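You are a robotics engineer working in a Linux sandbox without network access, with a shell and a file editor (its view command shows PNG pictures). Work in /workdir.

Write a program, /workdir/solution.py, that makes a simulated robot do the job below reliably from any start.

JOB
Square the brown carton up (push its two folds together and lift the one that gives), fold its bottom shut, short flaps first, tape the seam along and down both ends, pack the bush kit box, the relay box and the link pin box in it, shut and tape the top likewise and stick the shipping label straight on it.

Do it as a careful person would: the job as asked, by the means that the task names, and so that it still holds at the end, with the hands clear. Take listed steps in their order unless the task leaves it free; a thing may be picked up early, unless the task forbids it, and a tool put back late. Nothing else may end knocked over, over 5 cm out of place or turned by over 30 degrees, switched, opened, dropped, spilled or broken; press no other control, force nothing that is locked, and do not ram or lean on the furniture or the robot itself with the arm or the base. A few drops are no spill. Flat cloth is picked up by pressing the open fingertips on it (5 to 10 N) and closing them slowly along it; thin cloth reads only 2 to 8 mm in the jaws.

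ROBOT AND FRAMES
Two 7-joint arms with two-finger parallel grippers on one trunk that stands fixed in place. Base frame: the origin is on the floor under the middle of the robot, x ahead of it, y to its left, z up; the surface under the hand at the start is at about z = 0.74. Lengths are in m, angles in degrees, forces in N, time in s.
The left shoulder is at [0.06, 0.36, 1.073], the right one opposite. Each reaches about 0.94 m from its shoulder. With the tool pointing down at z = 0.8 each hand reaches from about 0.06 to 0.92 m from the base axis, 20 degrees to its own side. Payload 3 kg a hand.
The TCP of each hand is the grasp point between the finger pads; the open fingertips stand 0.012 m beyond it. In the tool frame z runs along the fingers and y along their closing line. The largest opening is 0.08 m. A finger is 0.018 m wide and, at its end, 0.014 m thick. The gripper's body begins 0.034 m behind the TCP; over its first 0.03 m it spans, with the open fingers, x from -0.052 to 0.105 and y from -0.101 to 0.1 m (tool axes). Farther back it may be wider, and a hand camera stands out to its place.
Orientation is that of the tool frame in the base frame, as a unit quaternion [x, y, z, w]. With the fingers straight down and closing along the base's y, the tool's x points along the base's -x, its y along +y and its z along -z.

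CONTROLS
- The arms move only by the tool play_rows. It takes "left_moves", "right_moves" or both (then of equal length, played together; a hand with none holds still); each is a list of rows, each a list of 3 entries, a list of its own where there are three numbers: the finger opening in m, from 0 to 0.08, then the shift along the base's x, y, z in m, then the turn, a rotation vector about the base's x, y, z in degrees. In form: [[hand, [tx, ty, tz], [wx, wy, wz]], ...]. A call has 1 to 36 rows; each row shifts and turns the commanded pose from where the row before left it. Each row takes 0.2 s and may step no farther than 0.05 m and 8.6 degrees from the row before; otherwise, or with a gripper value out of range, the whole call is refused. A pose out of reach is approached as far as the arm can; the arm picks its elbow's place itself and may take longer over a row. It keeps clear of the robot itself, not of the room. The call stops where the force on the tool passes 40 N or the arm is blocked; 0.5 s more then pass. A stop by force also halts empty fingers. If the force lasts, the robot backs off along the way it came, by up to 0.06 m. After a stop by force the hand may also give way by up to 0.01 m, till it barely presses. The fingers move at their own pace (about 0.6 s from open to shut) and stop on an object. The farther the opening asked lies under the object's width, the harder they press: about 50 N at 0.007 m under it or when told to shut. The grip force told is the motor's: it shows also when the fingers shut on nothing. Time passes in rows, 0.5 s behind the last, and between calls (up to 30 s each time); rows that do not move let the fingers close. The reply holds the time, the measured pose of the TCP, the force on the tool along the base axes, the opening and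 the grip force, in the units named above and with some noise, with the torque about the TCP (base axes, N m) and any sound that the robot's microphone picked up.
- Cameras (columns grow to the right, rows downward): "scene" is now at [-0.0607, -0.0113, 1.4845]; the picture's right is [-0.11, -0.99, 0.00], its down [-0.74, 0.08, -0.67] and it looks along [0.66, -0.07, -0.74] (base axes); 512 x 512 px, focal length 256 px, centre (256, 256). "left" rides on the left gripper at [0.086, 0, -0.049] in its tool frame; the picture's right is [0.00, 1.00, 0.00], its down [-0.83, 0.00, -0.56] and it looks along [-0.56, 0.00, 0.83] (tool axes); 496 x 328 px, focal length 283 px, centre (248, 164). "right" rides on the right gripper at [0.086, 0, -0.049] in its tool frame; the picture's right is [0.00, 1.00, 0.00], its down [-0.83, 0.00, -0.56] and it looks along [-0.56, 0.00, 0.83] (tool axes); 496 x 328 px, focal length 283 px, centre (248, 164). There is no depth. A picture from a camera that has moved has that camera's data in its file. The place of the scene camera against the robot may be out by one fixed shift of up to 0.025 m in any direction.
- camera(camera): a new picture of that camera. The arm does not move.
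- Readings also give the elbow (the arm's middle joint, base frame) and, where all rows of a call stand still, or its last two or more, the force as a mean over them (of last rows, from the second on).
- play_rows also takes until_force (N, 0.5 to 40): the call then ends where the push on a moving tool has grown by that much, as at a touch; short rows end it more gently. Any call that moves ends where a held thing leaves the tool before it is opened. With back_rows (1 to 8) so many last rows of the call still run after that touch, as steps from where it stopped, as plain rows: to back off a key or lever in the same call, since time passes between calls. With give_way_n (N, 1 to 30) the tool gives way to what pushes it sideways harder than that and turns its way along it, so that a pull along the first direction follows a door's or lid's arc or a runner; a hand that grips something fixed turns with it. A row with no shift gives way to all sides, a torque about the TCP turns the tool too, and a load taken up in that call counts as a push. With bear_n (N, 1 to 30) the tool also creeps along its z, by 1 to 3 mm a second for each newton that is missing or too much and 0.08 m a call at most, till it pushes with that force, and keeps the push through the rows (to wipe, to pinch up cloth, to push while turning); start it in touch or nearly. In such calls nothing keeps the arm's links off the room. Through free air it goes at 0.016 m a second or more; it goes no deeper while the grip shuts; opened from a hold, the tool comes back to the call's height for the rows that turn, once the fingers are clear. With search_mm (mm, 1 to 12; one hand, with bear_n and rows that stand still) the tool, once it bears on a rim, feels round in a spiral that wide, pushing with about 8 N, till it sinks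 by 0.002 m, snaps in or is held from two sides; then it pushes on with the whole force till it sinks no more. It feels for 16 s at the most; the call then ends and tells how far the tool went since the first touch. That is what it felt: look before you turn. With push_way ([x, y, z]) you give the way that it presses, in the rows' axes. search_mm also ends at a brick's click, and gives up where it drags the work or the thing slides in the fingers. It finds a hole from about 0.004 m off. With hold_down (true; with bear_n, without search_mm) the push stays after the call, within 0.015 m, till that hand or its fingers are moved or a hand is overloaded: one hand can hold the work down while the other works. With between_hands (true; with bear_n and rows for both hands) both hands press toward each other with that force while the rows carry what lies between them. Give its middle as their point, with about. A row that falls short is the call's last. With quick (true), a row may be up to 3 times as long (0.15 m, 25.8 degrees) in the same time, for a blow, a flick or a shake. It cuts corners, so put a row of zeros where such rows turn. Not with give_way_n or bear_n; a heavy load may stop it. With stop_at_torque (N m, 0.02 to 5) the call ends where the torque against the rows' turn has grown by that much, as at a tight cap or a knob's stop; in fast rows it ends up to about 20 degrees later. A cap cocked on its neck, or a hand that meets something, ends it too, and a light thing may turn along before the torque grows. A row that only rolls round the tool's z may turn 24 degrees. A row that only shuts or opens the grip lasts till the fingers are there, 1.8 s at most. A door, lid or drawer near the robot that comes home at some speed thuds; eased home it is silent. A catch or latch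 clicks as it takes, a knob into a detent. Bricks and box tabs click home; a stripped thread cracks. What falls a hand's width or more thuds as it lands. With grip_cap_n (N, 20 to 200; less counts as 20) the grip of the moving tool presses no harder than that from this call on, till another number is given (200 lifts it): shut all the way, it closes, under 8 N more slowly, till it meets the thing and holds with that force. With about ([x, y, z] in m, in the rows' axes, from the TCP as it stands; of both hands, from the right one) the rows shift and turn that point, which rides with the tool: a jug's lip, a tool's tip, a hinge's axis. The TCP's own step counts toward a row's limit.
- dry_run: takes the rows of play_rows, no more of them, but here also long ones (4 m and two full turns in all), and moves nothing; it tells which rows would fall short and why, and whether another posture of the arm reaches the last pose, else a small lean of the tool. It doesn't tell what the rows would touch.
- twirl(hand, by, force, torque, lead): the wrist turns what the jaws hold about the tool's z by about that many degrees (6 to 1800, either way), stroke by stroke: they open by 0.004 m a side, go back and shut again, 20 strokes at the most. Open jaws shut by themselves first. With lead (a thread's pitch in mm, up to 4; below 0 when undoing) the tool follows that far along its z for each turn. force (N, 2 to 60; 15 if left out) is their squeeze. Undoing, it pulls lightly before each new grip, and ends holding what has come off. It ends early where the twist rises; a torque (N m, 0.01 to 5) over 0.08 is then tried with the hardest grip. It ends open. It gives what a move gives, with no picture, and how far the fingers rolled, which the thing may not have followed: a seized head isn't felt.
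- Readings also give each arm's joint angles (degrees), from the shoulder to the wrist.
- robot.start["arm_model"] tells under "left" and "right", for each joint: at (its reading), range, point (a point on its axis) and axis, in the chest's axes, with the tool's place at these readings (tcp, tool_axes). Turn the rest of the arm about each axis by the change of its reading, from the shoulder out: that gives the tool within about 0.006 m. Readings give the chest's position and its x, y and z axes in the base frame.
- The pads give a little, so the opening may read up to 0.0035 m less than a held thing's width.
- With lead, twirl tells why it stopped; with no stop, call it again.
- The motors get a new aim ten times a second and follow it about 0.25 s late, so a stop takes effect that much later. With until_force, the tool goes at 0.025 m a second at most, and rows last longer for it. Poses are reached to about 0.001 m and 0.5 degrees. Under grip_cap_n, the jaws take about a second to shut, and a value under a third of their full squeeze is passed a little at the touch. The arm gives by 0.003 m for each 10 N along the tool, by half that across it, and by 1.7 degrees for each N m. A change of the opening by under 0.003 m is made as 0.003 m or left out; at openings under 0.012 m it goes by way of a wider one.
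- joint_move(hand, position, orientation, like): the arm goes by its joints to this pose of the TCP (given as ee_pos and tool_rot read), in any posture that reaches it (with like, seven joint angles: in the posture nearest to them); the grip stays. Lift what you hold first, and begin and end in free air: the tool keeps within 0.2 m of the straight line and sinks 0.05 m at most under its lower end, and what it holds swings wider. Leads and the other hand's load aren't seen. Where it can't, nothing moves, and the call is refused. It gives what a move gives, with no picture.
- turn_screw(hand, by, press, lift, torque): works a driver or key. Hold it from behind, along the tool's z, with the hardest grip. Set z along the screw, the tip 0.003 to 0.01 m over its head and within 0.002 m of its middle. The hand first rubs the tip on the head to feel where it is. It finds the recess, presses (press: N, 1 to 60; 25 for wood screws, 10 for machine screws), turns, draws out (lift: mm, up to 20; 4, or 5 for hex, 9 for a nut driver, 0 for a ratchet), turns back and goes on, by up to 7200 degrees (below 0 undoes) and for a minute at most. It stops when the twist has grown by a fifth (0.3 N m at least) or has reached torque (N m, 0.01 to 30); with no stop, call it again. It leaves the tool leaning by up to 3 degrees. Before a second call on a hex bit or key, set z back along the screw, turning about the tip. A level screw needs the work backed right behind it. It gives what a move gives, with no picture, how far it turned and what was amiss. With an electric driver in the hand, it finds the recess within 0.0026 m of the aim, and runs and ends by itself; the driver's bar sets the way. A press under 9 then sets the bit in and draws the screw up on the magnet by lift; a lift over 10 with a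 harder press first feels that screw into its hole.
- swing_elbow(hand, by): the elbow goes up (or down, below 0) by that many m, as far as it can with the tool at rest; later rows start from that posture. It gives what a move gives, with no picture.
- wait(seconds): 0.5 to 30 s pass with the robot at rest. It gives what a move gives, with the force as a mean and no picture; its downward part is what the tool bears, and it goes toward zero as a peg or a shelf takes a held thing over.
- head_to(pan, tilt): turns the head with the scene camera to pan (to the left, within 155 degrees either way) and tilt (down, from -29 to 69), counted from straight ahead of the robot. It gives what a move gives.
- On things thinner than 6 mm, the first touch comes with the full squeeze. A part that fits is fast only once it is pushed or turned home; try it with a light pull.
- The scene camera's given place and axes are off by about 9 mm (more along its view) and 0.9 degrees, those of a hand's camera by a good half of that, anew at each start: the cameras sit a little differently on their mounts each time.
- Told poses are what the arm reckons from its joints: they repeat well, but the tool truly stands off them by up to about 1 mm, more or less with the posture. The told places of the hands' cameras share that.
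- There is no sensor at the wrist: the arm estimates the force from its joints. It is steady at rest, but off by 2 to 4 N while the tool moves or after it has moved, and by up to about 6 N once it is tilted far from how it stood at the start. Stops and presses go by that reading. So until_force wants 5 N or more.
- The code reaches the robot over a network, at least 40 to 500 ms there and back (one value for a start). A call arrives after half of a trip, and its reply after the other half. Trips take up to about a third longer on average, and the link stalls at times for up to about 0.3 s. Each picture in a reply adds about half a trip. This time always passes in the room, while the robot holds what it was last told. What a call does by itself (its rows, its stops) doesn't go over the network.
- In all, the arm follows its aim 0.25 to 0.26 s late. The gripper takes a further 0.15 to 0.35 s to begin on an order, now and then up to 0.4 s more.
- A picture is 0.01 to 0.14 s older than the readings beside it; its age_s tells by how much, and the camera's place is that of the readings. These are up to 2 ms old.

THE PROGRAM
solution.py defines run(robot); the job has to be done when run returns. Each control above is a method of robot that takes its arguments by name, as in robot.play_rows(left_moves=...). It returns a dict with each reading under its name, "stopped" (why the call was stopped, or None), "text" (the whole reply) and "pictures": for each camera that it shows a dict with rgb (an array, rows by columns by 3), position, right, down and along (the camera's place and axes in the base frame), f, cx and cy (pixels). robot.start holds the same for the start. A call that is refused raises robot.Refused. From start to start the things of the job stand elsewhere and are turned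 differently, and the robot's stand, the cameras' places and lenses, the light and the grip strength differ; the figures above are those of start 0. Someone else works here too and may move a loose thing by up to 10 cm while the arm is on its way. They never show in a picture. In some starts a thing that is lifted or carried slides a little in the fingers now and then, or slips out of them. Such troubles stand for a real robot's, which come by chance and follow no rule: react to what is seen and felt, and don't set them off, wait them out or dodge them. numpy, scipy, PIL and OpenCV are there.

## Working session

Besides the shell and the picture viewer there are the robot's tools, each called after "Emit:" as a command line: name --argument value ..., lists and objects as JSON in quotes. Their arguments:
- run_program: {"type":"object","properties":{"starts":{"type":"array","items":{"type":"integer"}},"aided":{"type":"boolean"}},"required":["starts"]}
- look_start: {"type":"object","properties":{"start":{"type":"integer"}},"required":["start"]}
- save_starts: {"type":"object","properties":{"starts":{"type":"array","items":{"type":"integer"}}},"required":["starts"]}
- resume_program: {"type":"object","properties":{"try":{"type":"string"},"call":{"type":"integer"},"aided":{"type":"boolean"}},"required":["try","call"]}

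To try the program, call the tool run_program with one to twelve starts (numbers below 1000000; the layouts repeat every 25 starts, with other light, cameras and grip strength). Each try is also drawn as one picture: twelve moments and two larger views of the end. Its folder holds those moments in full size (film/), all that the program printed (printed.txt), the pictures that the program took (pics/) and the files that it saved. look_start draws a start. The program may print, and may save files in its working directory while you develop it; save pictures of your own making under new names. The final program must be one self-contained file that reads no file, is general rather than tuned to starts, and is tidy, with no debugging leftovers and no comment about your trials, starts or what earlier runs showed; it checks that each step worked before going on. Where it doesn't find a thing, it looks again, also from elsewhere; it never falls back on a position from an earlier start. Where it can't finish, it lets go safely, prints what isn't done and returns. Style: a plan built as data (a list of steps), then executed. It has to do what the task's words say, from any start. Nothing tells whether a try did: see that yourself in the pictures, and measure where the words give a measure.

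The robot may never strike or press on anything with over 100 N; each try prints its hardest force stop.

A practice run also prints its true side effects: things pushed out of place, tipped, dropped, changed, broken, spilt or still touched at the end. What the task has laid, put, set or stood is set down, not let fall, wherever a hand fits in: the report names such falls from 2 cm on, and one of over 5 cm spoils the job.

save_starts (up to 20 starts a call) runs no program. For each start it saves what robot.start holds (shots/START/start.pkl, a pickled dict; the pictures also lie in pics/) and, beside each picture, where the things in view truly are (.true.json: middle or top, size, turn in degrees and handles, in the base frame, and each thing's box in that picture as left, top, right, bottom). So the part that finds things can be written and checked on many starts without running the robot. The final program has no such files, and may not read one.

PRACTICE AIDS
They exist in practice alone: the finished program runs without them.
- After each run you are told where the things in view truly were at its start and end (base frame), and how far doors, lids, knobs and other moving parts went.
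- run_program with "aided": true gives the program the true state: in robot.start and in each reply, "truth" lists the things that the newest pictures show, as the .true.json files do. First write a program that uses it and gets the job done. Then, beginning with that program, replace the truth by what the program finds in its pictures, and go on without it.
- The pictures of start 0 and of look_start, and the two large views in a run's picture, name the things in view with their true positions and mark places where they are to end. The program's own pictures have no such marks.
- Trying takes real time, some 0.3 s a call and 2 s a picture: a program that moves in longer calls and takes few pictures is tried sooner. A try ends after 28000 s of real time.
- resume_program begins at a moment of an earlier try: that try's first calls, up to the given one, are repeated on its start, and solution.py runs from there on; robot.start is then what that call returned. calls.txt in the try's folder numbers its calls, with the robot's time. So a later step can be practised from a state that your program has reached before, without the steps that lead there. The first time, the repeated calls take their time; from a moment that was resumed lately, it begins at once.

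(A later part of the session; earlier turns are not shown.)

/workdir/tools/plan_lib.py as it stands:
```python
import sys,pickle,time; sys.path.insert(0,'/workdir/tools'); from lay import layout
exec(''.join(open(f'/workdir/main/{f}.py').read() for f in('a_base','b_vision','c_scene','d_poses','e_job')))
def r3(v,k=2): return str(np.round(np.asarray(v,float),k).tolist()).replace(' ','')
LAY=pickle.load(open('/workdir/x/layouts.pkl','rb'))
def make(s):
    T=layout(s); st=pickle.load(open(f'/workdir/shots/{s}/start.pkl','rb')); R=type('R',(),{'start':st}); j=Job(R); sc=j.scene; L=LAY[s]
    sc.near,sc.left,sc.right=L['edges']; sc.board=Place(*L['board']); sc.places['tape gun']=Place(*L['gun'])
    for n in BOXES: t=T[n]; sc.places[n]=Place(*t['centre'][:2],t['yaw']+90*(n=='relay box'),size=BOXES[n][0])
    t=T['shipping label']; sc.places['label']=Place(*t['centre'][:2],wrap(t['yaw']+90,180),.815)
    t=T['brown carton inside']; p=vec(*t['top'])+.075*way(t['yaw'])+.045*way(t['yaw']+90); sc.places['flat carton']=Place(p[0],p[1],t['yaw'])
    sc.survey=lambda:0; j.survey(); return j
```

```bash
cd /workdir; cat main/d_poses.py; cat main/c_scene.py
```

```text
# ---------------------------------------------------------------------------------------------
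# Hand poses for the work on the carton
# ---------------------------------------------------------------------------------------------

# The height of the upper long flaps' hinges while the carton stands upside down, and upright.
HINGES = {"bottom": TABLE + 0.1775, "top": TABLE + 0.1035}

# The height at which the hands hold the carton when it first stands.
STANDING = TABLE + 0.133

# The seam's heading for taping and labelling, at which both arms reach well.
TAPING = 25.0

# Joint angles near those that each kind of work needs.
POSTURES = {
    "end on": {"left": (2, 10, -9, 111, 73, 96, -93), "right": (5, 10, -2, 112, 77, 88, -91)},
    "long flaps": {"left": (-12, 16, 26, 123, 60, 45, -124), "right": (20, 45, 0, 70, 30, 70, -60)},
    "turning": {"left": (20, 25, -10, 115, 80, 45, -120), "right": (10, 55, 5, 60, 40, 80, -110)},
    "holding": {"right": (0, 55, 48, 72, -45, 50, 25)},
    "label": {"left": (10, 48, 10, 78, 20, 70, -125), "right": (10, 45, 0, 85, 115, 30, -15)},
}

# Stages of opening the flat carton: the angle between its two lower walls, how far the longer
# one is lifted, the squeeze, the left and right tool's tilt, and how far the push has moved
# from the fingers' sides to their tips. The carton is sheared past square, as it springs back.
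OPENING = [(2, 0, -15, 0, 0, 0), (2, 0, 6, 0, 0, 0), (2, 0, 28, 0, 0, 0), (6, 0, 28, 0, 0, 0),
           (12, 0, 20, 0, 0, 0), (25, 0, 12, 0, 0, 0), (40, 6, 9, 3, 3, 0), (55, 16, 8, 8, 10, 0),
           (70, 27, 7, 12, 16, 0), (90, 34, 7, 20, 22, 0), (105, 39, 7, 32, 32, 0),
           (120, 42, 7, 48, 48, 0.3), (135, 43, 8, 65, 65, 0.7), (135, 43, 12, 80, 80, 1)]


def opening_pose(flat, hand, stage):
    """Fingers on one fold of the flat carton, pushing it toward the other fold."""
    angle, lift, squeeze, left_tilt, right_tilt, tips = stage
    along = way(flat.yaw)
    knee = middle(flat, 0.003) + along * 0.035 - way(flat.yaw + 90) * 0.008
    short = along * cos(angle - lift) + UP * sin(angle - lift)
    left = knee + 0.22 * (UP * sin(lift) - along * cos(lift)) + 0.006 * tips * short
    right = knee + (0.15 - 0.006 * tips) * short
    push = unit(right - left) * squeeze / 1700
    if hand == "left":
        fold, R, depth = left + push, tool(flat.yaw, left_tilt), 0.0105
    else:
        fold, R, depth = right - push, tool(flat.yaw + 180, right_tilt), 0.0052
    return Pose(fold + R @ vec(0.009 * (1 - tips), 0, -depth * (1 - tips) - 0.014 * tips), R, 0.04)


def standing_pose(flat, hand, point, roll, apart=0.0):
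    """The hand while the opened carton is carried to a point and rolled onto its top flaps."""
    left, right = (opening_pose(flat, side, OPENING[-1]).p for side in HANDS)
    frame = turn(UP, (-90 - flat.yaw) * roll / 90) @ turn(way(flat.yaw), -roll)
    offset = ((left - right) / 2 - way(flat.yaw) * apart) * SIDE[hand]
    R = tool(flat.yaw + 90 - 90 * SIDE[hand], 80 + 10 * min(roll / 45, 1))
    return Pose(point + frame @ offset, frame @ R, 0.04)


def end_on_pose(carton, hand, lower, upper, depth):
    """Fingers that reach in over one end of a carton whose seam runs from right to left.

    The two fingers are given as (inward, upward) from the hinge of the near long flap.
    """
    inward, across = -SIDE[hand] * way(carton.yaw), way(carton.yaw - 90)
    pointing = inward * cos(15) - UP * sin(15)
    hinge = (middle(carton) - way(carton.yaw - 90 - carton.skew) * 0.0755
             + inward * (depth - 0.11))
    first, second = (hinge + across * a + UP * b + inward * (b - lower[1]) * sin(15) / cos(15)
                     for a, b in (lower, upper))
    R = axes(unit(np.cross(first - second, pointing)) * SIDE[hand], pointing)
    opening = np.clip(np.linalg.norm(second - first) - FINGER_THICKNESS, 0, WIDE_OPEN)
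    return Pose((first + second) / 2 - R[:, 2] * 0.006, R, opening)


def flap_pose(carton, hand, angle, radius=0.06, tilt=55, inside=False):
    """Fingertips on the hand's long flap, with that flap folded in by `angle` from upright."""
    heading = carton.yaw - 90 * SIDE[hand]
    inward = way(heading)
    normal = (UP * sin(angle) - inward * cos(angle)) * (-1 if inside else 1)
    point = (middle(carton) - inward * 0.076 + normal * 0.002
             + (inward * sin(angle) + UP * cos(angle)) * radius)
    return fingertips_at(point, tool(heading, tilt), 0.06 if inside else WIDE_OPEN, normal)


def bracing_pose(carton, back=0.0):
    """The left hand astride its edge of the carton: one finger on the flap, one at the wall."""
    inward = way(carton.yaw - 90)
    on_flap, at_wall = (middle(carton, up) - inward * (0.0765 - across)
                        for across, up in ((0.044, 0.008), (-0.004, -0.025)))
    R = axes(-way(carton.yaw), np.cross(way(carton.yaw), unit(on_flap - at_wall)))
    return fingertips_at((on_flap + at_wall) / 2 - R[:, 2] * back, R,
                         np.linalg.norm(on_flap - at_wall))


def pinching_pose(carton, hand, flap):
    """Fingers astride the middle of the left or the right long flap, which stands upright."""
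    outward = way(carton.yaw + 90 * SIDE[flap] - carton.skew)
    return Pose(middle(carton, 0.054) + outward * 0.0765, tool(carton.yaw, 0, SIDE[hand]))


def on_top(carton, along, across=0.0, height=0.0):
    """A point over the shut flaps, counted from the middle of the seam."""
    return middle(carton, 0.001 + height) + way(carton.yaw) * along + way(carton.yaw + 90) * across


def pressing_pose(point, heading, tilt, grip):
    return fingertips_at(point, tool(heading, tilt), grip, UP)


# The right hand presses both long flaps down and turns aside to make room for the gun:
# its heading from the seam's, its tilt, its height over the shut flaps and its opening.
HOLDING = [(0, 20, 0.075, 0.08), (0, 20, 0.03, 0.08), (0, 20, 0.015, 0.06), (0, 20, 0.005, 0.04),
           (0, 20, -0.002, 0.025), (30, 25, -0.002, 0.025), (55, 28, -0.002, 0.04),
           (76, 30, -0.002, 0.06), (76, 45, -0.003, 0.06), (72, 45, -0.005, 0.054)]

# The way of the gun's roller: along the seam, over the shut flaps, and the gun's lean. Each part
# but the first begins where the roller has felt its way onto a face of the carton.
STROKE = {
    "approach": [(-0.155, -0.041, -15), (-0.134, -0.041, -15)],
    "near end": [(-0.116, -0.041, -15), (-0.116, -0.004, -15), (-0.115, 0.006, -15),
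                 (-0.112, 0.014, -15), (-0.108, 0.026, -15), (-0.1, 0.026, -15), (-0.1, 0.02, -15)],
    "onto the top": [(-0.1, 0.0115, -15), (-0.085, 0.012, -15)],
    "seam": [(-0.03, 0.0125, 0), (0.03, 0.0125, 15), (0.08, 0.011, 35)],
    "round the edge": [(0.11, 0.009, 50), (0.125, 0.009, 50), (0.136, 0.002, 50),
                       (0.138, -0.008, 50), (0.133, -0.009, 50)],
    "far end": [(0.119, -0.009, 50), (0.118, -0.038, 50)],
    "cutting": [(0.1195, -0.038, 42), (0.1205, -0.036, 39), (0.1215, -0.032, 36),
                (0.122, -0.028, 33)],
    "away": [(0.15, -0.034, 38), (0.155, 0.04, 30)],
}
GUN_HOLD = Pose(GUN_GRIP, tool(0))


def taping_pose(carton, along, height, lean, across=0.0, hold=GUN_HOLD):
    """The hand that holds the gun with its roller there, leaning forward by `lean`."""
    gun = axes(-UP * cos(lean) - way(carton.yaw) * sin(lean), way(carton.yaw + 90))
    return Pose(on_top(carton, along, across, height) + gun @ (hold.p - GUN_ROLLER), gun @ hold.R)


def clamping_pose(hand, point, yaw, roll, tilt, press):
    """Fingertips on one long wall, opposite those of the other hand, rolled about their line."""
    frame = turn(UP, yaw) @ turn(LEFT, roll)
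    R = tool(-90 * SIDE[hand], 90 - tilt)
    wall = HALF_WIDTH - press + FINGER_HALF_WIDTH * abs(sin(tilt))
    return Pose(point + frame @ (LEFT * SIDE[hand] * wall - R[:, 2] * FINGER_TIP), frame @ R, 0.07)


# The fingertips as they pinch the label and draw it off: along it from its free end, over it,
# and their opening.
DRAWING = [(0, 0.05, 0.06), (0, 0.011, 0.06), (0.028, 0.011, 0.06), (0.012, 0.028, 0),
           (-0.01, 0.06, 0), (-0.02, 0.13, 0)]

# The held end of the label on its way down: along its place, over it, and the fingers' pitch.
LAYING = [(-0.018, 0.07, 35), (-0.018, 0.055, 35), (-0.023, 0.042, 38), (-0.026, 0.029, 42),
          (-0.029, 0.018, 45)]


def label_hold(label):
    """Fingers that pinch the label's end aslant from the right, to keep clear of the carton."""
    slant = np.clip(42 - 0.35 * label.yaw, 35, 53)
    return fingertips_at(-AHEAD * FINGER_HALF_WIDTH * sin(slant), axes(way(slant + 90), way(slant)))


def label_pose(place, hold, along, height, pitch):
    """The hand that holds the label's end there, pointing down along it."""
    x, y, z = middle(place, height) + way(place.yaw) * along
    return absolute(hold, Place(x, y, place.yaw, z, pitch))


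def drawing_poses(label):
    hold = label_hold(label)
    return [label_pose(label, hold, along - HALF_LABEL[0], height, 45)._replace(grip=grip)
            for along, height, grip in DRAWING]


def dabbing_pose(place, along, height, heading=180, tilt=10):
    return pressing_pose(middle(place, height) + way(place.yaw) * along, place.yaw + heading, tilt,
                         0.025)


def standing_poses(x, y):
    """The poses that come closest to other things, when the carton is first stood at this place."""
    return [standing_pose(Place(x, y, -90), hand, vec(x, y, STANDING), 90, 0.075) for hand in HANDS]


def closing_poses(x, y):
    """The same for folding and taping it."""
    taping, end_on = (Carton(x, y, yaw, HINGES["top"]) for yaw in (TAPING, 90))
    poses = [taping_pose(taping, 0.14, -0.04, lean)._replace(grip=0.02) for lean in (50, 30)]
    poses += [flap_pose(taping, "right", 0, 0.004, 40), flap_pose(taping, "right", -25),
              bracing_pose(taping)]
    for hand in HANDS:
        poses += [end_on_pose(end_on, hand, (0.058, 0.02), (-0.006, 0.06), -0.05),
                  end_on_pose(end_on, hand, (0.058, 0.005), (-0.023, 0.052), 0.024),
                  clamping_pose(hand, vec(x - 0.04, y, TABLE + 0.15), TAPING, 0, 12, -0.03)]
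    return poses


def packing_poses(x, y):
    """The same for setting it down right way up, and packing it."""
    return [pose for hand in HANDS for pose in (
        clamping_pose(hand, vec(x + 0.045, y, TABLE + 0.085), 0, 180, -14, -0.03),
        flap_pose(Carton(x, y, 0, HINGES["top"]), hand, -68, 0.078, 42))]


# How a box is held: the camera's heading from the box's own, how far the fingers swing toward
# the camera and sideways, how far along the box they are and how deep their tips reach.
Grasp = namedtuple("Grasp", "side tilt roll shift depth")


def box_pose(place, grasp):
    length, width, height = place.size
    heading, skew = place.yaw + grasp.side, wrap(grasp.side, 90)
    span = width if abs(wrap(grasp.side, 180)) < 45 else length
    R = turn(way(heading), grasp.roll) @ tool(heading, grasp.tilt, 1)
    point = middle(place, height + FINGER_TIP - grasp.depth) + way(heading - skew) * grasp.shift
    return Pose(point, R, min(span + 0.022 + 0.03 * abs(sin(skew)), WIDE_OPEN))


def box_grasps(place, hand):
    """The ways to take a box, each with a measure of how awkward it is; the plainest first."""
    length = place.size[0]
    found = []
    for side, skew, tilt, roll, shift, depth in block(
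            range(0, 360, 90 if length < 0.06 else 180), (0, -25, 25), (0, -20, 20, -35, 35, 48),
            (0, -15, 15), (0, -0.2, 0.2, -0.33, 0.33), (0.022, 0.016)):
        swing = abs(wrap(SIDE[hand] * (place.yaw + side + skew) - 115))
        if swing < 150 and abs(shift) * length < length / 2 - 0.012:
            cost = (swing / 60 + side % 180 / 30 + abs(skew) / 6 + abs(tilt) / 15 + abs(roll) / 4
                    + abs(shift) * 6 - depth * 200)
            found.append((cost, Grasp(side + skew, tilt, roll, shift * length, depth)))
    return sorted(found)


# ---------------------------------------------------------------------------------------------
# Finding things
# ---------------------------------------------------------------------------------------------

CARTON_DOUBT = dict(x=0.03, y=0.03, yaw=15, skew=6, left=20, right=20, short=20)

# The ways in which the left, the right and the short flaps may stand.
FLAP_STATES = [(0, 0, 0), (-40, -40, 0), (0, 0, 50), (40, 0, 85), (0, 40, 85), (42, 42, 85),
               (90, 90, 90)]

# How far each thing may slide and turn in the fingers.
UNMOVED = Place(0, 0, 0, 0)
SLIPS = {"held label": dict(x=0.01, y=0.01, z=0.002, yaw=10, dip=2),
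         "tape gun": dict(y=0.002, z=0.005, yaw=2, dip=6),
         **dict.fromkeys(BOXES, dict(x=0.01, y=0.002, z=0.005, dip=6))}


def vantage(target, side, distance, slant=32):
    """The hand pose whose camera sees the target from that side, `slant` off the vertical."""
    R = tool(side + 180, slant - 32)
    eye = target + distance * (way(side) * sin(slant) + UP * cos(slant))
    return Pose(eye - R @ CAMERA_AT, R, WIDE_OPEN)


def blocks_of(name, place):
    blocks = THINGS[name].blocks
    if name in BOXES:
        blocks = [(0, 0, place.size[0] / 2, place.size[1] / 2, place.size[2])]
    elif name == "carton":
        spread = FLAP * sin(max(-place.left, -place.right, 0))
        upright = FLAP * cos(np.clip(min(place.left, place.right, place.short), 0, 85))
        blocks = [(0, 0, HALF_LENGTH, HALF_WIDTH + spread, place.z + upright - TABLE)]
    return [Obstacle(*(middle(place) + way(place.yaw) * x + way(place.yaw + 90) * y)[:2],
                     place.yaw, half_x, half_y, TABLE + height)
            for x, y, half_x, half_y, height in blocks]


def rim_of(name, place):
    """Points round the foot of a thing."""
    ring = np.array([(a, b, 0) for a, b, _ in block(*[np.linspace(-1, 1, 9)] * 2, (0,))
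                     if max(abs(a), abs(b)) == 1])
    return np.vstack([vec(item.x, item.y, TABLE)
                      + ring * (item.half_x, item.half_y, 0) @ turn(UP, item.yaw).T
                      for item in blocks_of(name, place)])


def scrape(name, place, goal, obstacles):
    """How far a thing that slides to the goal would run into the obstacles."""
    rims = np.linspace(rim_of(name, place), rim_of(name, goal), 5)
    return max(min(gap(rims[0], obstacles), 0.005) - gap(np.vstack(rims), obstacles), 0)


def label_place(carton):
    """Where the label belongs: along the left half of the top."""
    x, y, z = middle(carton, 0.001) + way(carton.yaw + 90) * 0.036
    return Place(x, y, carton.yaw, z)


class Scene:
    """Looks for the things on the table and keeps track of where they are."""

    def __init__(self, arms):
        self.arms = arms
        self.cameras = {name: Camera(name) for name in ("scene",) + HANDS}
        self.places = {}
        self.carton = None
        self.near, self.left, self.right = 0.5, 0.5, -0.5
        self.board = Place(1.1, 0, 0)

    def snap(self, name):
        picture = self.arms.call("camera", camera=name)["pictures"][name]
        opening = self.arms.opening(name) if name in HANDS else None
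        return View(self.cameras[name], picture, opening)

    def overview(self):
        self.arms.rest(*HANDS)
        return self.snap("scene")

    def view_of(self, hand, target, side, distance, slant=32):
        """A picture of the target, from as near to the given place as the hand can safely get."""
        obstacles = self.obstacles()
        for farther in (0, 0.06, 0.12, 0.2):
            for heading, more in ((side, 0), (side, 12), (side, 24), (180, 0), (180, 24)):
                pose = vantage(target, heading, distance + farther, slant + more)
                if clearance([pose], obstacles) > 0.012 and self.arms.can_reach(hand, pose):
                    self.arms.reach(hand, pose)
                    return self.snap(hand)
        raise Trouble(f"the {hand} hand finds no place to look from")

    def on_table(self, x, y, margin=0.0):
        return self.near + margin < x < 1.1 and self.right + margin < y < self.left - margin

    def obstacles(self, *ignored):
        """The leaflet's board, the room to both sides of the table, and the things on it."""
        board = self.board
        found = [Obstacle(*(middle(board) + way(board.yaw) * (0.1 + 0.4 * height))[:2], board.yaw,
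                          0.1, 0.225, TABLE + height + 0.04) for height in np.arange(0, 0.26, 0.04)]
        found += [Obstacle(0.7, y, 0, 1, 0.1, 2) for y in (self.left + 0.28, self.right - 0.28)]
        for name, place in {**self.places, "carton": self.carton}.items():
            if place and name not in ignored:
                found += blocks_of(name, place)
        return found

    def spot(self, name, view, around=None, size=None):
        """Where the thing seems to be in one picture, or None."""
        def allowed(x, y):
            close = around is None or np.hypot(x - around.x, y - around.y) < 0.16
            return close and self.on_table(x, y, -0.03)

        size = size or BOXES.get(name, [None])[0]
        place = sketch(view, name, Place(0, 0, 0, THINGS[name].foot, 0, size), allowed)
        usual = -90 if name == "flat carton" else 0
        return place and place._replace(yaw=wrap(place.yaw, THINGS[name].period, usual))

    def search(self, name):
        """Find a thing roughly: with the head camera, or else from over parts of the table."""
        place = self.spot(name, self.overview())
        for hand in HANDS:
            for y in (0.1, 0.35, 0.55):
                if place is None:
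                    target = vec(0.76, y * SIDE[hand], TABLE)
                    place = self.spot(name, self.view_of(hand, target, 180, 0.48))
            self.arms.rest(hand)
        require(place is not None, f"the {name} is not to be seen")
        return place

    def locate(self, name):
        """Where the thing was last seen; it is searched for if it has been lost."""
        if name not in self.places:
            self.places[name] = self.search(name)
        return self.places[name]

    def measure(self, name, view, around):
        """The thing's place in one close picture, whichever way it lies, or None."""
        best, best_share = None, 0.5
        for size in BOXES.get(name, [None]):
            guess = best_share < 0.9 and self.spot(name, view, around, size)
            if guess:
                place, share = fit([view], THINGS[name], guess, dict(x=0.02, y=0.02, yaw=15))
                if share > best_share:
                    best, best_share = place, share + 0.1
        return best

    def inspect(self, name, hand, side=180):
        """Measure a thing from close by; look elsewhere if it is no longer where it was."""
        thing = THINGS[name]
        for aside, slant in ((0, 32), (0, 44), (40, 22), (-40, 32), (0, 32)):
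            known = self.places.pop(name, None) or self.search(name)
            away = middle(known) - middle(self.carton or known)
            if name in BOXES and 0 < np.hypot(*away[:2]) < 0.3:
                side = np.degrees(np.arctan2(away[1], away[0]))
            view = self.view_of(hand, middle(known, thing.height), side + aside, thing.distance,
                                slant)
            place = self.measure(name, view, known)
            if place:
                self.places[name] = place
                if np.hypot(place.x - known.x, place.y - known.y) < 0.04:
                    return place
        raise Trouble(f"the {name} cannot be made out")

    def in_fingers(self, name, hand, hold, guess=UNMOVED, view=None, **doubt):
        """Where a held thing seems to be, counted from where it would be with this hold on it."""
        view, now = view or self.snap(hand), self.arms.measured(hand)
        back = hold.R @ now.R.T
        view.position, view.axes = hold.p + back @ (view.position - now.p), back @ view.axes
        place, share = fit([view], THINGS[name], guess, {**SLIPS[name], **doubt},
                           reaches=(40, 25, 15, 8, 5, 4, 3))
        require(share > 0.3, f"the {name} does not sit in the fingers as it should")
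        return place

    def in_carton(self, name, hand):
        """Whether a box is to be seen in the open carton, from any of three sides."""
        carton = self.carton
        floor = block((-0.11, 0.11), (-0.075, 0.075), (-0.09, -0.03)) @ turn(UP, carton.yaw).T
        for side in (180, 90 * SIDE[hand], 135 * SIDE[hand]):
            view = self.view_of(hand, middle(carton, -0.06), side, 0.36, 22)
            seen = view.mask(THINGS[name].colour) & view.cover([middle(carton) + floor])
            if seen.sum() > 200:
                return True
        return False

    def tape_shows(self, view, points):
        """Whether tape lies on the carton at these points, with bare card to both sides."""
        warmth = view.chroma[..., 0] - view.chroma[..., 2]
        aside = way(self.carton.yaw + 90) * 0.042
        on, left, right = (view.sample(warmth, points + aside * side) for side in (0, 1, -1))
        return np.median(on - (left + right) / 2) > 0.025

    def inspect_tape(self):
        """Check that the tape runs along the seam and down both ends."""
        carton = self.carton
        for hand, end in (("left", 1), ("right", -1)):
            self.arms.rest(other(hand))
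            edge = middle(carton) + way(carton.yaw) * HALF_LENGTH * end
            side = carton.yaw + (62 if hand == "left" else -160)
            view = self.view_of(hand, edge - UP * 0.02, side, 0.27, 50)
            require((view.position - edge) @ way(carton.yaw) * end > 0.03, "an end is out of sight")
            for first, last in ((edge - UP * 0.03, edge - UP * 0.045), (edge, middle(carton))):
                require(self.tape_shows(view, np.linspace(first, last, 30)), "some tape is missing")

    def inspect_label(self):
        """Measure the label that lies on the carton."""
        guess = label_place(self.carton)
        view = self.view_of("left", middle(guess), 120, 0.26)
        label, share = fit([view], THINGS["label"], guess, dict(x=0.02, y=0.02, yaw=10),
                           reaches=(30, 20, 12, 8, 5, 3))
        require(share > 0.4, "the label is not on the carton")
        return label

    def inspect_carton(self, **expected):
        """Measure the squared-up carton and its flaps from both sides, however it stands."""
        thing = THINGS["carton"]
        guess = self.carton = self.carton._replace(**expected)
        for side, farther in ((125, 0.0), (150, 0.06), (105, 0.03)):
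            sides = {"left": side, "right": wrap(guess.yaw, 180, 45) / 2 - side}
            self.arms.rise(*HANDS)
            views = [self.view_of(hand, middle(guess, thing.height), sides[hand],
                                  thing.distance + farther, 36) for hand in HANDS]
            carton, share = fit(views, thing, guess, CARTON_DOUBT)
            for flaps in [guess[5:]] + FLAP_STATES if share < 0.64 else []:
                for place in placings(views, Carton(*guess[:4], 0, *flaps)):
                    place, matched = fit(views, thing, place, CARTON_DOUBT)
                    if matched > share + 0.05:
                        carton, share = place, matched
            if share > 0.52:
                self.carton = carton
                return carton
        raise Trouble("the carton cannot be made out")

    def calibrate(self):
        """Learn how the three cameras sit, from the flat carton's outline in several pictures."""
        name, doubt = "flat carton", dict(x=0.05, y=0.05, yaw=15)
        flat = self.search(name)
        views = [self.snap("scene")]
        views += [self.view_of(hand, middle(flat), 90 * SIDE[hand], 0.52) for hand in HANDS]
        flat, share = fit(views, THINGS[name], self.spot(name, views[1]) or flat, doubt, True)
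        require(share > 0.6, "the flat carton's outline is unclear")
        for hand in reversed(HANDS):
            self.arms.rest(other(hand))
            corner = middle(flat) - way(flat.yaw) * 0.15 * SIDE[hand] - way(flat.yaw + 90) * 0.09
            views += [self.view_of(hand, corner, side * SIDE[hand], 0.24) for side in (180, 20)]
        flat, share = fit(views, THINGS[name], flat, doubt, True)
        require(share > 0.75, "the flat carton's outline is unclear")
        self.places[name] = flat

    def survey(self):
        """Find the table's edges, the leaflet's board and all the things of the job."""
        self.arms.call("head_to", pan=0, tilt=42)
        self.calibrate()
        view = self.overview()
        self.near, self.left, self.right = table_edges(view)
        self.board = board_foot(view) or self.board
        for name in (*BOXES, "tape gun", "label"):
            place = self.spot(name, view) or self.search(name)
            doubt = dict(x=0.005, y=0.005, yaw=8)
            self.places[name] = fit([view], THINGS[name], place, doubt, reaches=(3, 2))[0]
        for name, hand in (("label", "right"), ("tape gun", "left")):
            self.inspect(name, hand)
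            self.arms.rest(hand)
```

```bash
cd /workdir; cat main/a_base.py
```

```text
"""Squares up a flat carton, tapes its bottom, packs three boxes, tapes its top and labels it.

The job is the list PLAN near the end. Before it come the geometry, the arms, the vision and the
steps themselves. Lengths are in m, angles in degrees, forces in N, all in the base frame.
"""
from collections import Counter, namedtuple
from contextlib import suppress
from itertools import product

import cv2
import numpy as np
from scipy.spatial.transform import Rotation


class Trouble(Exception):
    """A move or a check did not come out as it should."""


def require(condition, complaint):
    if not condition:
        raise Trouble(complaint)


# ---------------------------------------------------------------------------------------------
# Geometry
# ---------------------------------------------------------------------------------------------

TABLE = 0.74
HANDS = ("left", "right")
SIDE = {"left": 1, "right": -1}
AHEAD, LEFT, UP = np.eye(3)

# A goal for one hand; an entry that is None stays as it is.
Pose = namedtuple("Pose", "p R grip", defaults=(None, None, None))


def vec(*values):
    return np.array(values, float)


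def sin(degrees):
    return np.sin(np.radians(degrees))


def cos(degrees):
    return np.cos(np.radians(degrees))


def unit(vector):
    return vector / np.linalg.norm(vector)


def way(degrees):
    """The level unit vector with this heading."""
    return vec(cos(degrees), sin(degrees), 0)


def wrap(angle, period=360.0, near=0.0):
    """The angle that equals this one, up to whole periods, and lies closest to `near`."""
    return near + (angle - near + period / 2) % period - period / 2


def turn(axis, degrees):
    return Rotation.from_rotvec(unit(axis) * degrees, degrees=True).as_matrix()


def axes(x, z):
    return np.column_stack([x, np.cross(z, x), z])


def tool(heading, tilt=0.0, camera=-1):
    """Fingers that point down, swung toward `heading` by `tilt` and closing across it.

    The hand camera is ahead of the fingers (1) or behind them (-1).
    """
    ahead = way(heading)
    return axes(camera * (ahead * cos(tilt) + UP * sin(tilt)), ahead * sin(tilt) - UP * cos(tilt))


def raised(pose, by):
    return pose._replace(p=pose.p + UP * by)


def block(*values):
    """All combinations of the given coordinates, as rows."""
    return np.array(np.meshgrid(*values), float).reshape(len(values), -1).T


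# ---------------------------------------------------------------------------------------------
# The hands' shape, and their distance from the things on the table
# ---------------------------------------------------------------------------------------------

FINGER_TIP = 0.012
FINGER_HALF_WIDTH = 0.009
FINGER_THICKNESS = 0.014
WIDE_OPEN = 0.08
CAMERA_AT = vec(0.086, 0, -0.049)
CAMERA_LEAN = 34.2

# An upright block that stands on the table: middle, heading, half sizes and height of its top.
Obstacle = namedtuple("Obstacle", "x y yaw half_x half_y top")


def fingertips_at(point, R, grip=None, normal=None):
    """The pose that puts the fingertips on a point; on a slanted surface their leading edge."""
    edge = 0.0 if normal is None else np.clip(6 * normal @ R[:, 0], -1, 1)
    return Pose(point - R[:, 2] * FINGER_TIP + R[:, 0] * FINGER_HALF_WIDTH * edge, R, grip)


def hand_points(pose):
    """Points spread over the fingers, the gripper's body, its camera and the wrist."""
    inner = pose.grip / 2
    outer = inner + FINGER_THICKNESS
    parts = [
        block((-0.009, 0.009), (-outer, -inner, inner, outer), (FINGER_TIP, -0.012)),
        block((-0.012, 0.012), (-outer - 0.014, outer + 0.014), (-0.03,)),
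        block((-0.028, 0, 0.028), np.linspace(-0.104, 0.104, 15), (-0.036, -0.112)),
        block(np.linspace(-0.028, 0.028, 5), (-0.104, 0.104), np.linspace(-0.036, -0.112, 6)),
        block((-0.055,), (-0.04, 0, 0.04), (-0.04, -0.075, -0.112)),
        block((0.05, 0.07, 0.09, 0.11), (-0.024, 0, 0.024), (-0.04, -0.085)),
        np.array([way(angle) * 0.05 - UP * back
                  for angle in range(0, 360, 30) for back in (0.12, 0.16, 0.2, 0.24)]),
    ]
    return pose.p + np.vstack(parts) @ pose.R.T


def gap(points, obstacles):
    """The least distance between the points and the obstacles, below 0 where one is inside."""
    least = 1.0
    for item in obstacles:
        offset = points - vec(item.x, item.y, item.top)
        beyond = np.column_stack([abs(offset @ way(item.yaw)) - item.half_x,
                                  abs(offset @ way(item.yaw + 90)) - item.half_y, offset[:, 2]])
        distance = np.linalg.norm(np.maximum(beyond, 0), axis=1) + np.minimum(beyond.max(1), 0)
        least = min(least, distance.min())
    return least


def clearance(poses, obstacles):
    return gap(np.vstack([hand_points(pose) for pose in poses]), obstacles)


# ---------------------------------------------------------------------------------------------
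# The arms
# ---------------------------------------------------------------------------------------------

REST_POSTURE = (10, 5, 4, 115, 0, 60, 15)

# The most that a hand sinks in one row, so that meeting something is never a hard blow.
DESCENT = 0.02


def other(hand):
    return HANDS[hand == "left"]


def rest_pose(hand):
    return Pose(vec(0.52, 0.45 * SIDE[hand], 1.12), tool(0))


class Chain:
    """The kinematics of one arm, for choosing postures and judging reach."""

    def __init__(self, start, hand):
        model, chest = start["arm_model"][hand], np.array(start["chest position"])
        self.at = np.radians(model["at"])
        self.low, self.high = np.radians(model["range"]).T
        self.points = np.array(model["point"]) + chest
        self.axes = np.array([unit(np.array(axis, float)) for axis in model["axis"]])
        self.crosses = [np.cross(np.eye(3), axis) for axis in self.axes]
        self.tcp = np.array(model["tcp"]) + chest
        self.tool = Rotation.from_matrix(np.array(model["tool_axes"]).T).as_matrix()

    def forward(self, q):
        """The tool's pose at these joint angles (radians), and the Jacobian there."""
        R, shift, points, directions = np.eye(3), np.zeros(3), [], []
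        for point, axis, cross, angle in zip(self.points, self.axes, self.crosses, q - self.at):
            points.append(R @ point + shift)
            directions.append(R @ axis)
            step = np.eye(3) + np.sin(angle) * cross + (1 - np.cos(angle)) * cross @ cross
            shift = shift + R @ (point - step @ point)
            R = R @ step
        p, directions = R @ self.tcp + shift, np.array(directions)
        jacobian = np.vstack([np.cross(directions, p - np.array(points)).T, 0.3 * directions.T])
        return Pose(p, R @ self.tool), jacobian

    def solve(self, goal, like):
        """Joint angles near `like` for the goal, and the degrees left to the nearest joint stop.

        The margin is negative where the goal is out of reach.
        """
        q = np.radians(like)
        for _ in range(40):
            pose, jacobian = self.forward(q)
            twist = Rotation.from_matrix(goal.R @ pose.R.T).as_rotvec()
            error = np.r_[goal.p - pose.p, 0.3 * twist]
            if np.linalg.norm(error) < 5e-4:
                return np.degrees(q), np.degrees(np.minimum(q - self.low, self.high - q).min())
            change = jacobian.T @ np.linalg.solve(jacobian @ jacobian.T + 1e-4 * np.eye(6), error)
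            q = np.clip(q + change * min(1, 0.3 / abs(change).max()), self.low, self.high)
        return np.degrees(q), -1.0


class Arms:
    """Moves both arms through goals given as absolute poses."""

    def __init__(self, robot):
        self.robot = robot
        self.reading = dict(robot.start)
        self.chain = {hand: Chain(robot.start, hand) for hand in HANDS}
        self.aim = {hand: self.measured(hand, WIDE_OPEN) for hand in HANDS}
        self.ceiling = TABLE + 0.3
        self.heard = ""

    def call(self, control, **arguments):
        reply = getattr(self.robot, control)(**arguments)
        self.reading.update(reply)
        self.heard += "".join(line for line in reply["text"].splitlines() if "heard" in line)
        return reply

    def measured(self, hand, grip=None):
        return Pose(np.array(self.reading[hand + "_ee_pos"], float),
                    Rotation.from_quat(self.reading[hand + "_tool_rot"]).as_matrix(), grip)

    def force(self, hand):
        return np.array(self.reading[hand + "_wrist_force"], float)

    def opening(self, hand):
        return self.reading[hand + "_grip_width"]

    def take_up(self, hands):
        """After a stop, the commanded poses are the measured ones."""
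        for hand in hands:
            self.aim[hand] = self.measured(hand, self.aim[hand].grip)

    def rows(self, paths, step, spin, least, ramp):
        """Rows that lead through the goals, with both hands reaching theirs at the same time."""
        rows = {hand: [] for hand in paths}
        for goals in zip(*paths.values()):
            legs, count = [], least
            for hand, goal in zip(paths, goals):
                start = self.aim[hand]
                goal = Pose(*(old if new is None else new for old, new in zip(start, goal)))
                shift = goal.p - start.p
                twist = Rotation.from_matrix(goal.R @ start.R.T).as_rotvec(degrees=True)
                count = max(count, np.linalg.norm(shift) / step, np.linalg.norm(twist) / spin,
                            -shift[2] / DESCENT)
                legs.append((hand, start.grip if ramp else goal.grip, goal.grip, shift, twist))
                self.aim[hand] = goal
            count = int(np.ceil(count))
            for hand, first, last, shift, twist in legs:
                rows[hand] += [[float(grip), (shift / count).tolist(), (twist / count).tolist()]
                               for grip in np.linspace(first, last, count + 1)[1:]]
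        return rows

    def move(self, paths, step=0.04, spin=8.0, least=1, ramp=False, **options):
        """Lead each hand through its list of poses. True where `until_force` felt a touch."""
        rows = self.rows(paths, step, spin, least, ramp)
        for first in range(0, len(rows[next(iter(rows))]), 36):
            batch = {hand + "_moves": moves[first:first + 36] for hand, moves in rows.items()}
            reply = self.call("play_rows", **batch, **options)
            stopped = reply["stopped"]
            if stopped:
                self.take_up(HANDS if "limit" in stopped else paths)
                touched = "as was asked" in stopped or "blocked" in stopped
                require(touched and "until_force" in options, stopped)
                return True
            for hand in paths:
                if any(key.startswith(hand) and "out of reach" in key for key in reply):
                    short = np.linalg.norm(self.aim[hand].p - self.measured(hand).p)
                    self.take_up([hand] if short < 0.012 else paths)
                    require(short < 0.012, f"the {hand} arm does not reach")
        return False

    def go(self, hand, *poses, **options):
        return self.move({hand: poses}, **options)

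    def both(self, poses_of, **options):
        """Move both hands at once, through the poses that `poses_of(hand)` lists."""
        return self.move({hand: poses_of(hand) for hand in HANDS}, **options)

    def grasp(self, hand, force):
        """Shut the fingers and give the width that they stopped at."""
        self.go(hand, Pose(grip=0.0), grip_cap_n=force)
        return self.opening(hand)

    def press(self, hand, direction, force, give):
        """Advance in short moves until the push has grown by `force`; `give` is in m per N."""
        free = self.force(hand)
        for _ in range(7):
            missing = force - (free - self.force(hand)) @ direction
            if missing < 1:
                return
            self.go(hand, Pose(self.aim[hand].p + direction * min(missing * give, 0.006)))

    def overhead(self, pose):
        """The pose, raised as far as needed for the whole hand to pass over everything."""
        lowest = hand_points(pose._replace(grip=WIDE_OPEN))[:, 2].min()
        return raised(pose, max(0.0, self.ceiling - lowest))

    def rise(self, *hands):
        paths = {hand: [self.overhead(self.aim[hand])] for hand in hands}
        if any(path[0].p[2] > self.aim[hand].p[2] + 0.003 for hand, path in paths.items()):
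            self.move(paths)

    def posture(self, hand, pose, like=None):
        """Joint angles for a pose and their margin; by default the rest posture, rolled to suit."""
        if like is None:
            outward = np.degrees(np.arctan2(SIDE[hand] * pose.p[1] - 0.36, pose.p[0] - 0.06))
            camera = np.degrees(np.arctan2(SIDE[hand] * pose.R[1, 0], pose.R[0, 0]))
            like = REST_POSTURE[:6] + (wrap(camera - outward - 165, near=-45),)
        return self.chain[hand].solve(pose, like)

    def can_reach(self, hand, pose, like=None):
        """Whether the arm gets to the pose, and to the place overhead of it."""
        return all(self.posture(hand, goal, like)[1] > 5 for goal in (pose, self.overhead(pose)))

    def swing(self, hand, pose, angles, splits=2):
        """Go by the joints; a way that is refused is tried in two halves."""
        try:
            reply = self.call("joint_move", hand=hand, position=pose.p.tolist(),
                              orientation=Rotation.from_matrix(pose.R).as_quat().tolist(),
                              like=[float(angle) for angle in angles])
        except self.robot.Refused as refusal:
            require(splits > 0, f"the {hand} arm finds no way: {refusal}")
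            between = (np.array(self.reading[hand + "_joint angles"]) + angles) / 2
            half = self.overhead(self.chain[hand].forward(np.radians(between))[0])
            self.swing(hand, half, self.chain[hand].solve(half, between)[0], splits - 1)
            self.swing(hand, pose, angles, splits - 1)
            return
        self.aim[hand] = pose._replace(grip=self.aim[hand].grip)
        if reply["stopped"]:
            self.take_up([hand])
            raise Trouble(reply["stopped"])

    def travel(self, hand, pose, like=None):
        """Rise, then go by the joints to a place overhead of the pose, in the posture given."""
        self.rise(hand)
        goal = self.overhead(pose)
        homeward = unit((self.chain[hand].points[0] - goal.p) * (1, 1, 0))
        goals = [goal._replace(p=goal.p + homeward * nearer) for nearer in (0, 0.02, 0.04)]
        goal = next((goal for goal in goals if self.posture(hand, goal, like)[1] > 2), goal)
        self.swing(hand, goal, self.posture(hand, goal, like)[0])

    def reach(self, hand, pose, like=None):
        """Get to a pose: straight where it is close, else by way of a place overhead of it."""
        aim = self.aim[hand]
        turned = Rotation.from_matrix(pose.R @ aim.R.T).magnitude()
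        if np.linalg.norm((pose.p - aim.p)[:2]) > 0.12 or turned > np.radians(45):
            self.travel(hand, pose, like)
        aim = self.aim[hand]
        if np.linalg.norm(pose.p - aim.p) > 1e-4 or pose.grip != aim.grip or turned > 1e-3:
            self.go(hand, pose)

    def rest(self, *hands):
        away = [hand for hand in hands
                if np.linalg.norm(self.aim[hand].p - rest_pose(hand).p) > 0.01]
        if away:
            self.rise(*away)
        for hand in away:
            self.travel(hand, rest_pose(hand))
```

```bash
cd /workdir; for s in 11; do grep -n "" runs/093_start$s/log.txt | sed -n '/\[24\]/,$p' | grep -v "fit carton.*q0\.[0-4]" | cut -c1-200 | head -50; done; ls runs/093_start11 | head -50
```

```text
93:[24] make sure of the top tape #455 t1002 real 1039
94:   fit carton [0.6597,0.0324] 25.3 z0.844 [-1,89,87,86] q0.80 | true [0.662,0.034,0.748] -155 b:90,90,89,89 t:90,90,90,90 w88
95:   tape 0.095
96:   tape 0.162
97:   tape 0.186
98:   tape 0.165
99:[25] lay the label on the top #471 t1026 real 1056
100:   label #475 [83,-379,-30] -51 0 [0.814, 0.816]
101:   fit label [0.88,-0.241] -26.5 q1.00 
102:   label #485 [0,-2,82] -0 55 [0.88, 0.971]
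103:   held held label [3.5,-0.4,1.2] [0.5,-1.5] q0.86
104:   #486 STOP stopped in row 22 (right hand): the force on the tool passed its limit at 40 N (the readin [0,2,0] [-1,1,4]
105:   TROUBLE #486 stopped in row 22 (right hand): the force on the tool passed its limit at 40 N (the readings are from after the stop); the commanded pose is now the measured one @ lay_label:1931,g
106:Could not lay the label on the top: stopped in row 22 (right hand): the force on the tool passed its limit at 40 N (the readings are from after the stop); the commanded pose is now the measured on
107:   label #494 [-109,-50,-2] -2 2 [0.84, 0.846]
108:   label #497 [-109,-50,-2] -2 2 [0.84, 0.846]
109:   fit carton [0.6509,0.0283] 25.5 z0.844 [-1,88,87,85] q0.75 | true [0.653,0.03,0.748] -155 b:90,89,89,89 t:90,90,90,90 w88
110:[25] lay the label on the top #497 t1085 real 1149
111:   label #501 [-100,-50,-2] -2 2 [0.84, 0.846]
112:   label #504 [-100,-50,-2] -2 2 [0.84, 0.846]
113:   label #507 [-100,-50,-2] -2 2 [0.84, 0.846]
114:   fit label [0.579,-0.024] 22.7 q0.54 
115:   #512 STOP stopped in row 1 (right hand): the force on the tool passed its limit at 56 N (the reading [-2,1,1] [-4,2,5]
116:   TROUBLE #512 stopped in row 1 (right hand): the force on the tool passed its limit at 56 N (the readings are from after the stop); the commanded pose is now the measured one @ lay_label:1927,ta
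117:Could not lay the label on the top: stopped in row 1 (right hand): the force on the tool passed its limit at 56 N (the readings are from after the stop); the commanded pose is now the measured one
118:   label #519 [-96,-49,-1] -0 1 [0.84, 0.847]
119:   label #522 [-96,-49,-1] -0 1 [0.84, 0.847]
120:   fit carton [0.6529,0.0323] 27.2 z0.844 [-1,89,87,86] q0.74 | true [0.653,0.03,0.748] -155 b:90,89,89,89 t:90,90,90,90 w88
121:[25] lay the label on the top #522 t1129 real 1183
122:   label #526 [-100,-49,-1] -2 1 [0.84, 0.847]
123:   fit label [0.577,-0.024] 24.4 q0.53 
124:   #531 STOP stopped in row 1 (right hand): the force on the tool passed its limit at 52 N (the reading [-1,0,1] [-2,0,10]
125:   TROUBLE #531 stopped in row 1 (right hand): the force on the tool passed its limit at 52 N (the readings are from after the stop); the commanded pose is now the measured one @ lay_label:1927,ta
126:Could not lay the label on the top: stopped in row 1 (right hand): the force on the tool passed its limit at 52 N (the readings are from after the stop); the commanded pose is now the measured one
127:   label #538 [-99,-48,-1] 4 1 [0.84, 0.847]
128:   label #541 [-99,-48,-1] 4 1 [0.84, 0.847]
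129:   fit carton [0.6472,0.041] 32.4 z0.844 [-1,89,87,85] q0.74 | true [0.653,0.03,0.748] -155 b:90,89,89,89 t:90,90,90,90 w88
130:[25] lay the label on the top #541 t1165 real 1210
131:   label #545 [-100,-50,-1] -1 1 [0.84, 0.847]
132:   fit label [0.577,-0.023] 30.2 q0.53 
133:   #552 heard thud, thud
134:   label #555 [-10,2,92] -0 55 [0.89, 0.981]
135:   held held label [-11.2,2.9,1.1] [-0.7,-1.5] q0.85
136:[26] press the label down #564 t1223 real 1328
137:   label #568 [-370,-388,238] 58 89 [1.016, 1.151]
138:   fit label [0.628,0.071] 32.4 q0.00 
139:   TROUBLE #568 the label is not on the carton @ press_label:1944,inspect_label:1010
140:Could not press the label down: the label is not on the carton
141:   label #574 [-372,-389,238] 58 90 [1.017, 1.15]
142:   label #577 [-110,-176,252] -51 91 [1.029, 1.165]
calls.txt
film
film.png
log.txt
pics
printed.txt
shots.pkl
solution.py
state0.pkl
state1.pkl
state10.pkl
state11.pkl
state12.pkl
state13.pkl
state14.pkl
state15.pkl
state16.pkl
state17.pkl
state18.pkl
state19.pkl
state2.pkl
state20.pkl
state21.pkl
state22.pkl
state23.pkl
state24.pkl
state25.pkl
state25r.pkl
state25rr.pkl
state25rrr.pkl
state26.pkl
state3.pkl
state4.pkl
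state5.pkl
state6.pkl
state7.pkl
state8.pkl
state9.pkl
```

```bash
cd /workdir; cat x/c8.py | head -30; grep -n "held label" -A12 main/b_vision.py | head -60; grep -n "def absolute" -B3 -A32 main/b_vision.py; grep -h "held held label" runs/09*/log.txt runs/089*/log.txt; grep -h "fit label" runs/093*/log.txt | head -40
```

```text
exec(open('/workdir/tools/plan_lib.py').read())
def restore(run,k):
    s=int(run.split('start')[1])%25; j=make(s); st=pickle.load(open(f'/workdir/runs/{run}/state{k}.pkl','rb')); sc=j.scene
    vars(j).update(st['job']); vars(sc).update(st['scene']); sc.board=Place(*st['board']); sc.places={k:Place(*v) for k,v in st['places'].items()}; sc.carton=st['carton'] and Carton(*st['carton'])
    j.arms.aim={h:Pose(*p) for h,p in st['aim'].items()}
    return j
133:    "held label": Thing("white", rigid(*hanging_label()), 180, None, 0.0, 0.33, []),
134-    "relay box": Thing("yellow", box_parts, 180, TABLE, 0.02, 0.24, []),
135-    "bush kit box": Thing("blue", box_parts, 180, TABLE, 0.02, 0.24, []),
136-    "link pin box": Thing("green", box_parts, 180, TABLE, 0.02, 0.24, []),
137-}
138-
139-
140-# ---------------------------------------------------------------------------------------------
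141-# Vision
142-# ---------------------------------------------------------------------------------------------
143-
144-class Camera:
145-    """What is learnt about one camera: how it really sits, and how it sees the table's grey."""
53-    return Pose((pose.p - middle(place)) @ orientation(place), orientation(place).T @ pose.R)
54-
55-
56:def absolute(hold, place):
57-    """The hand's pose that brings a thing, held like this, to a place."""
58-    return Pose(middle(place) + orientation(place) @ hold.p, orientation(place) @ hold.R)
59-
60-
61-def slipped(hold, before, after):
62-    """The new hold on a thing that first seemed to be at one place and now at another."""
63-    return absolute(relative(hold, after), before)
64-
65-
66-def rigid(*parts):
67-    return lambda place: [middle(place) + part @ orientation(place).T for part in parts]
68-
69-
70-def flat_panels():
71-    """The upper faces of the flat carton's four walls and of their flaps."""
72-    panels = []
73-    for first, last, reach in (((-0.185, 0.0033), (0.035, 0.0033), 0.1268),
74-                               ((0.035, 0.0033), (0.185, 0.0085), 0.1252),
75-                               ((-0.035, 0.0098), (0.185, 0.0098), 0.1268),
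76-                               ((-0.185, 0.0046), (-0.035, 0.0098), 0.1252)):
77-        for more, half in ((0.0015, 0.0505), (-0.0025, reach)):
78-            panels.append(np.array([(x + end * more, y, z) for y in (-half, half)
79-                                    for end, (x, z) in ((-1, first), (1, last))]))
80-    return panels
81-
82-
83-def box_parts(place):
84-    length, width, height = place.size
85-    corners = block((-length / 2, length / 2), (-width / 2, width / 2), (0.002, height - 0.0013))
86-    return rigid(corners)(place)
87-
88-
   held held label [12.9,-1.1,1.3] [0.9,-1.5] q0.85
   held held label [-17.4,-5.4,0.3] [-3.9,0.1] q0.26
   held held label [3.5,-0.4,1.2] [0.5,-1.5] q0.86
   held held label [-11.2,2.9,1.1] [-0.7,-1.5] q0.85
   held held label [11.1,-0.2,1.6] [0.9,-1.8] q0.86
   held held label [6.6,1.1,0.9] [1.9,-1.2] q0.87
   held held label [12.2,2.7,0.6] [2.8,-0.9] q0.87
   held held label [8.9,3.6,0.2] [3.3,-0.8] q0.88
   held held label [4.7,-0.5,0.8] [0.9,-1.0] q0.85
   held held label [3.3,-0.6,1.1] [0.4,-1.2] q0.89
   held held label [5.5,0.5,1.3] [1.0,-1.6] q0.85
   held held label [3.6,0.7,0.4] [0.3,-0.8] q0.90
   fit label [0.876,-0.194] 20.6 q1.00 err -8.3 1.3 -1.4
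   fit label [0.883,-0.193] 21.6 q1.00 err -1.0 1.5 -0.4
   fit label [0.875,-0.241] -28.2 q1.00 err -5.9 1.3 -2.2
   fit label [0.88,-0.241] -26.5 q1.00 err -1.0 0.9 -0.5
   fit label [0.88,-0.241] -26.5 q1.00 
   fit label [0.579,-0.024] 22.7 q0.54 
   fit label [0.577,-0.024] 24.4 q0.53 
   fit label [0.577,-0.023] 30.2 q0.53 
   fit label [0.628,0.071] 32.4 q0.00 
   fit label [0.832,-0.255] -20.0 q0.00 err -8.7 2.5 -4.0
   fit label [0.839,-0.256] -16.4 q1.00 err -2.2 1.3 -0.4
   fit label [0.839,-0.255] -16.4 q1.00 
   fit label [0.643,0.059] 25.2 q1.00 
   fit label [0.643,0.059] 25.1 q1.00 
   fit label [0.74,-0.276] 19.4 q1.00 err -8.3 2.8 0.4
   fit label [0.747,-0.28] 19.2 q1.00 err -0.8 -1.0 0.2
   fit label [0.869,-0.228] -10.0 q0.00 err -5.7 2.6 5.0
   fit label [0.876,-0.231] -14.3 q1.00 err 0.8 -0.0 0.7
   fit label [0.876,-0.231] -14.4 q0.99 
   fit label [0.646,0.061] 26.2 q1.00 
   fit label [0.646,0.061] 26.1 q1.00 
   fit label [0.703,-0.247] -1.3 q1.00 err -8.2 0.9 0.7
   fit label [0.709,-0.248] -2.4 q1.00 err -2.5 -0.4 -0.4
   fit label [0.709,-0.248] -2.4 q1.00 
   fit label [0.637,0.128] 23.1 q1.00 
   fit label [0.637,0.128] 23.0 q1.00 
   fit label [0.866,-0.146] -30.6 q1.00 err -7.9 -1.3 0.4
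   fit label [0.871,-0.146] -31.8 q1.00 err -2.5 -0.7 -0.8
   fit label [0.868,-0.232] 28.6 q1.00 err -5.0 -1.0 3.6
   fit label [0.871,-0.233] 25.1 q0.99 err -1.5 -1.6 0.1
   fit label [0.872,-0.233] 25.1 q0.99 
   fit label [0.643,0.062] 25.2 q1.00 
   fit label [0.643,0.062] 25.2 q1.00 
```

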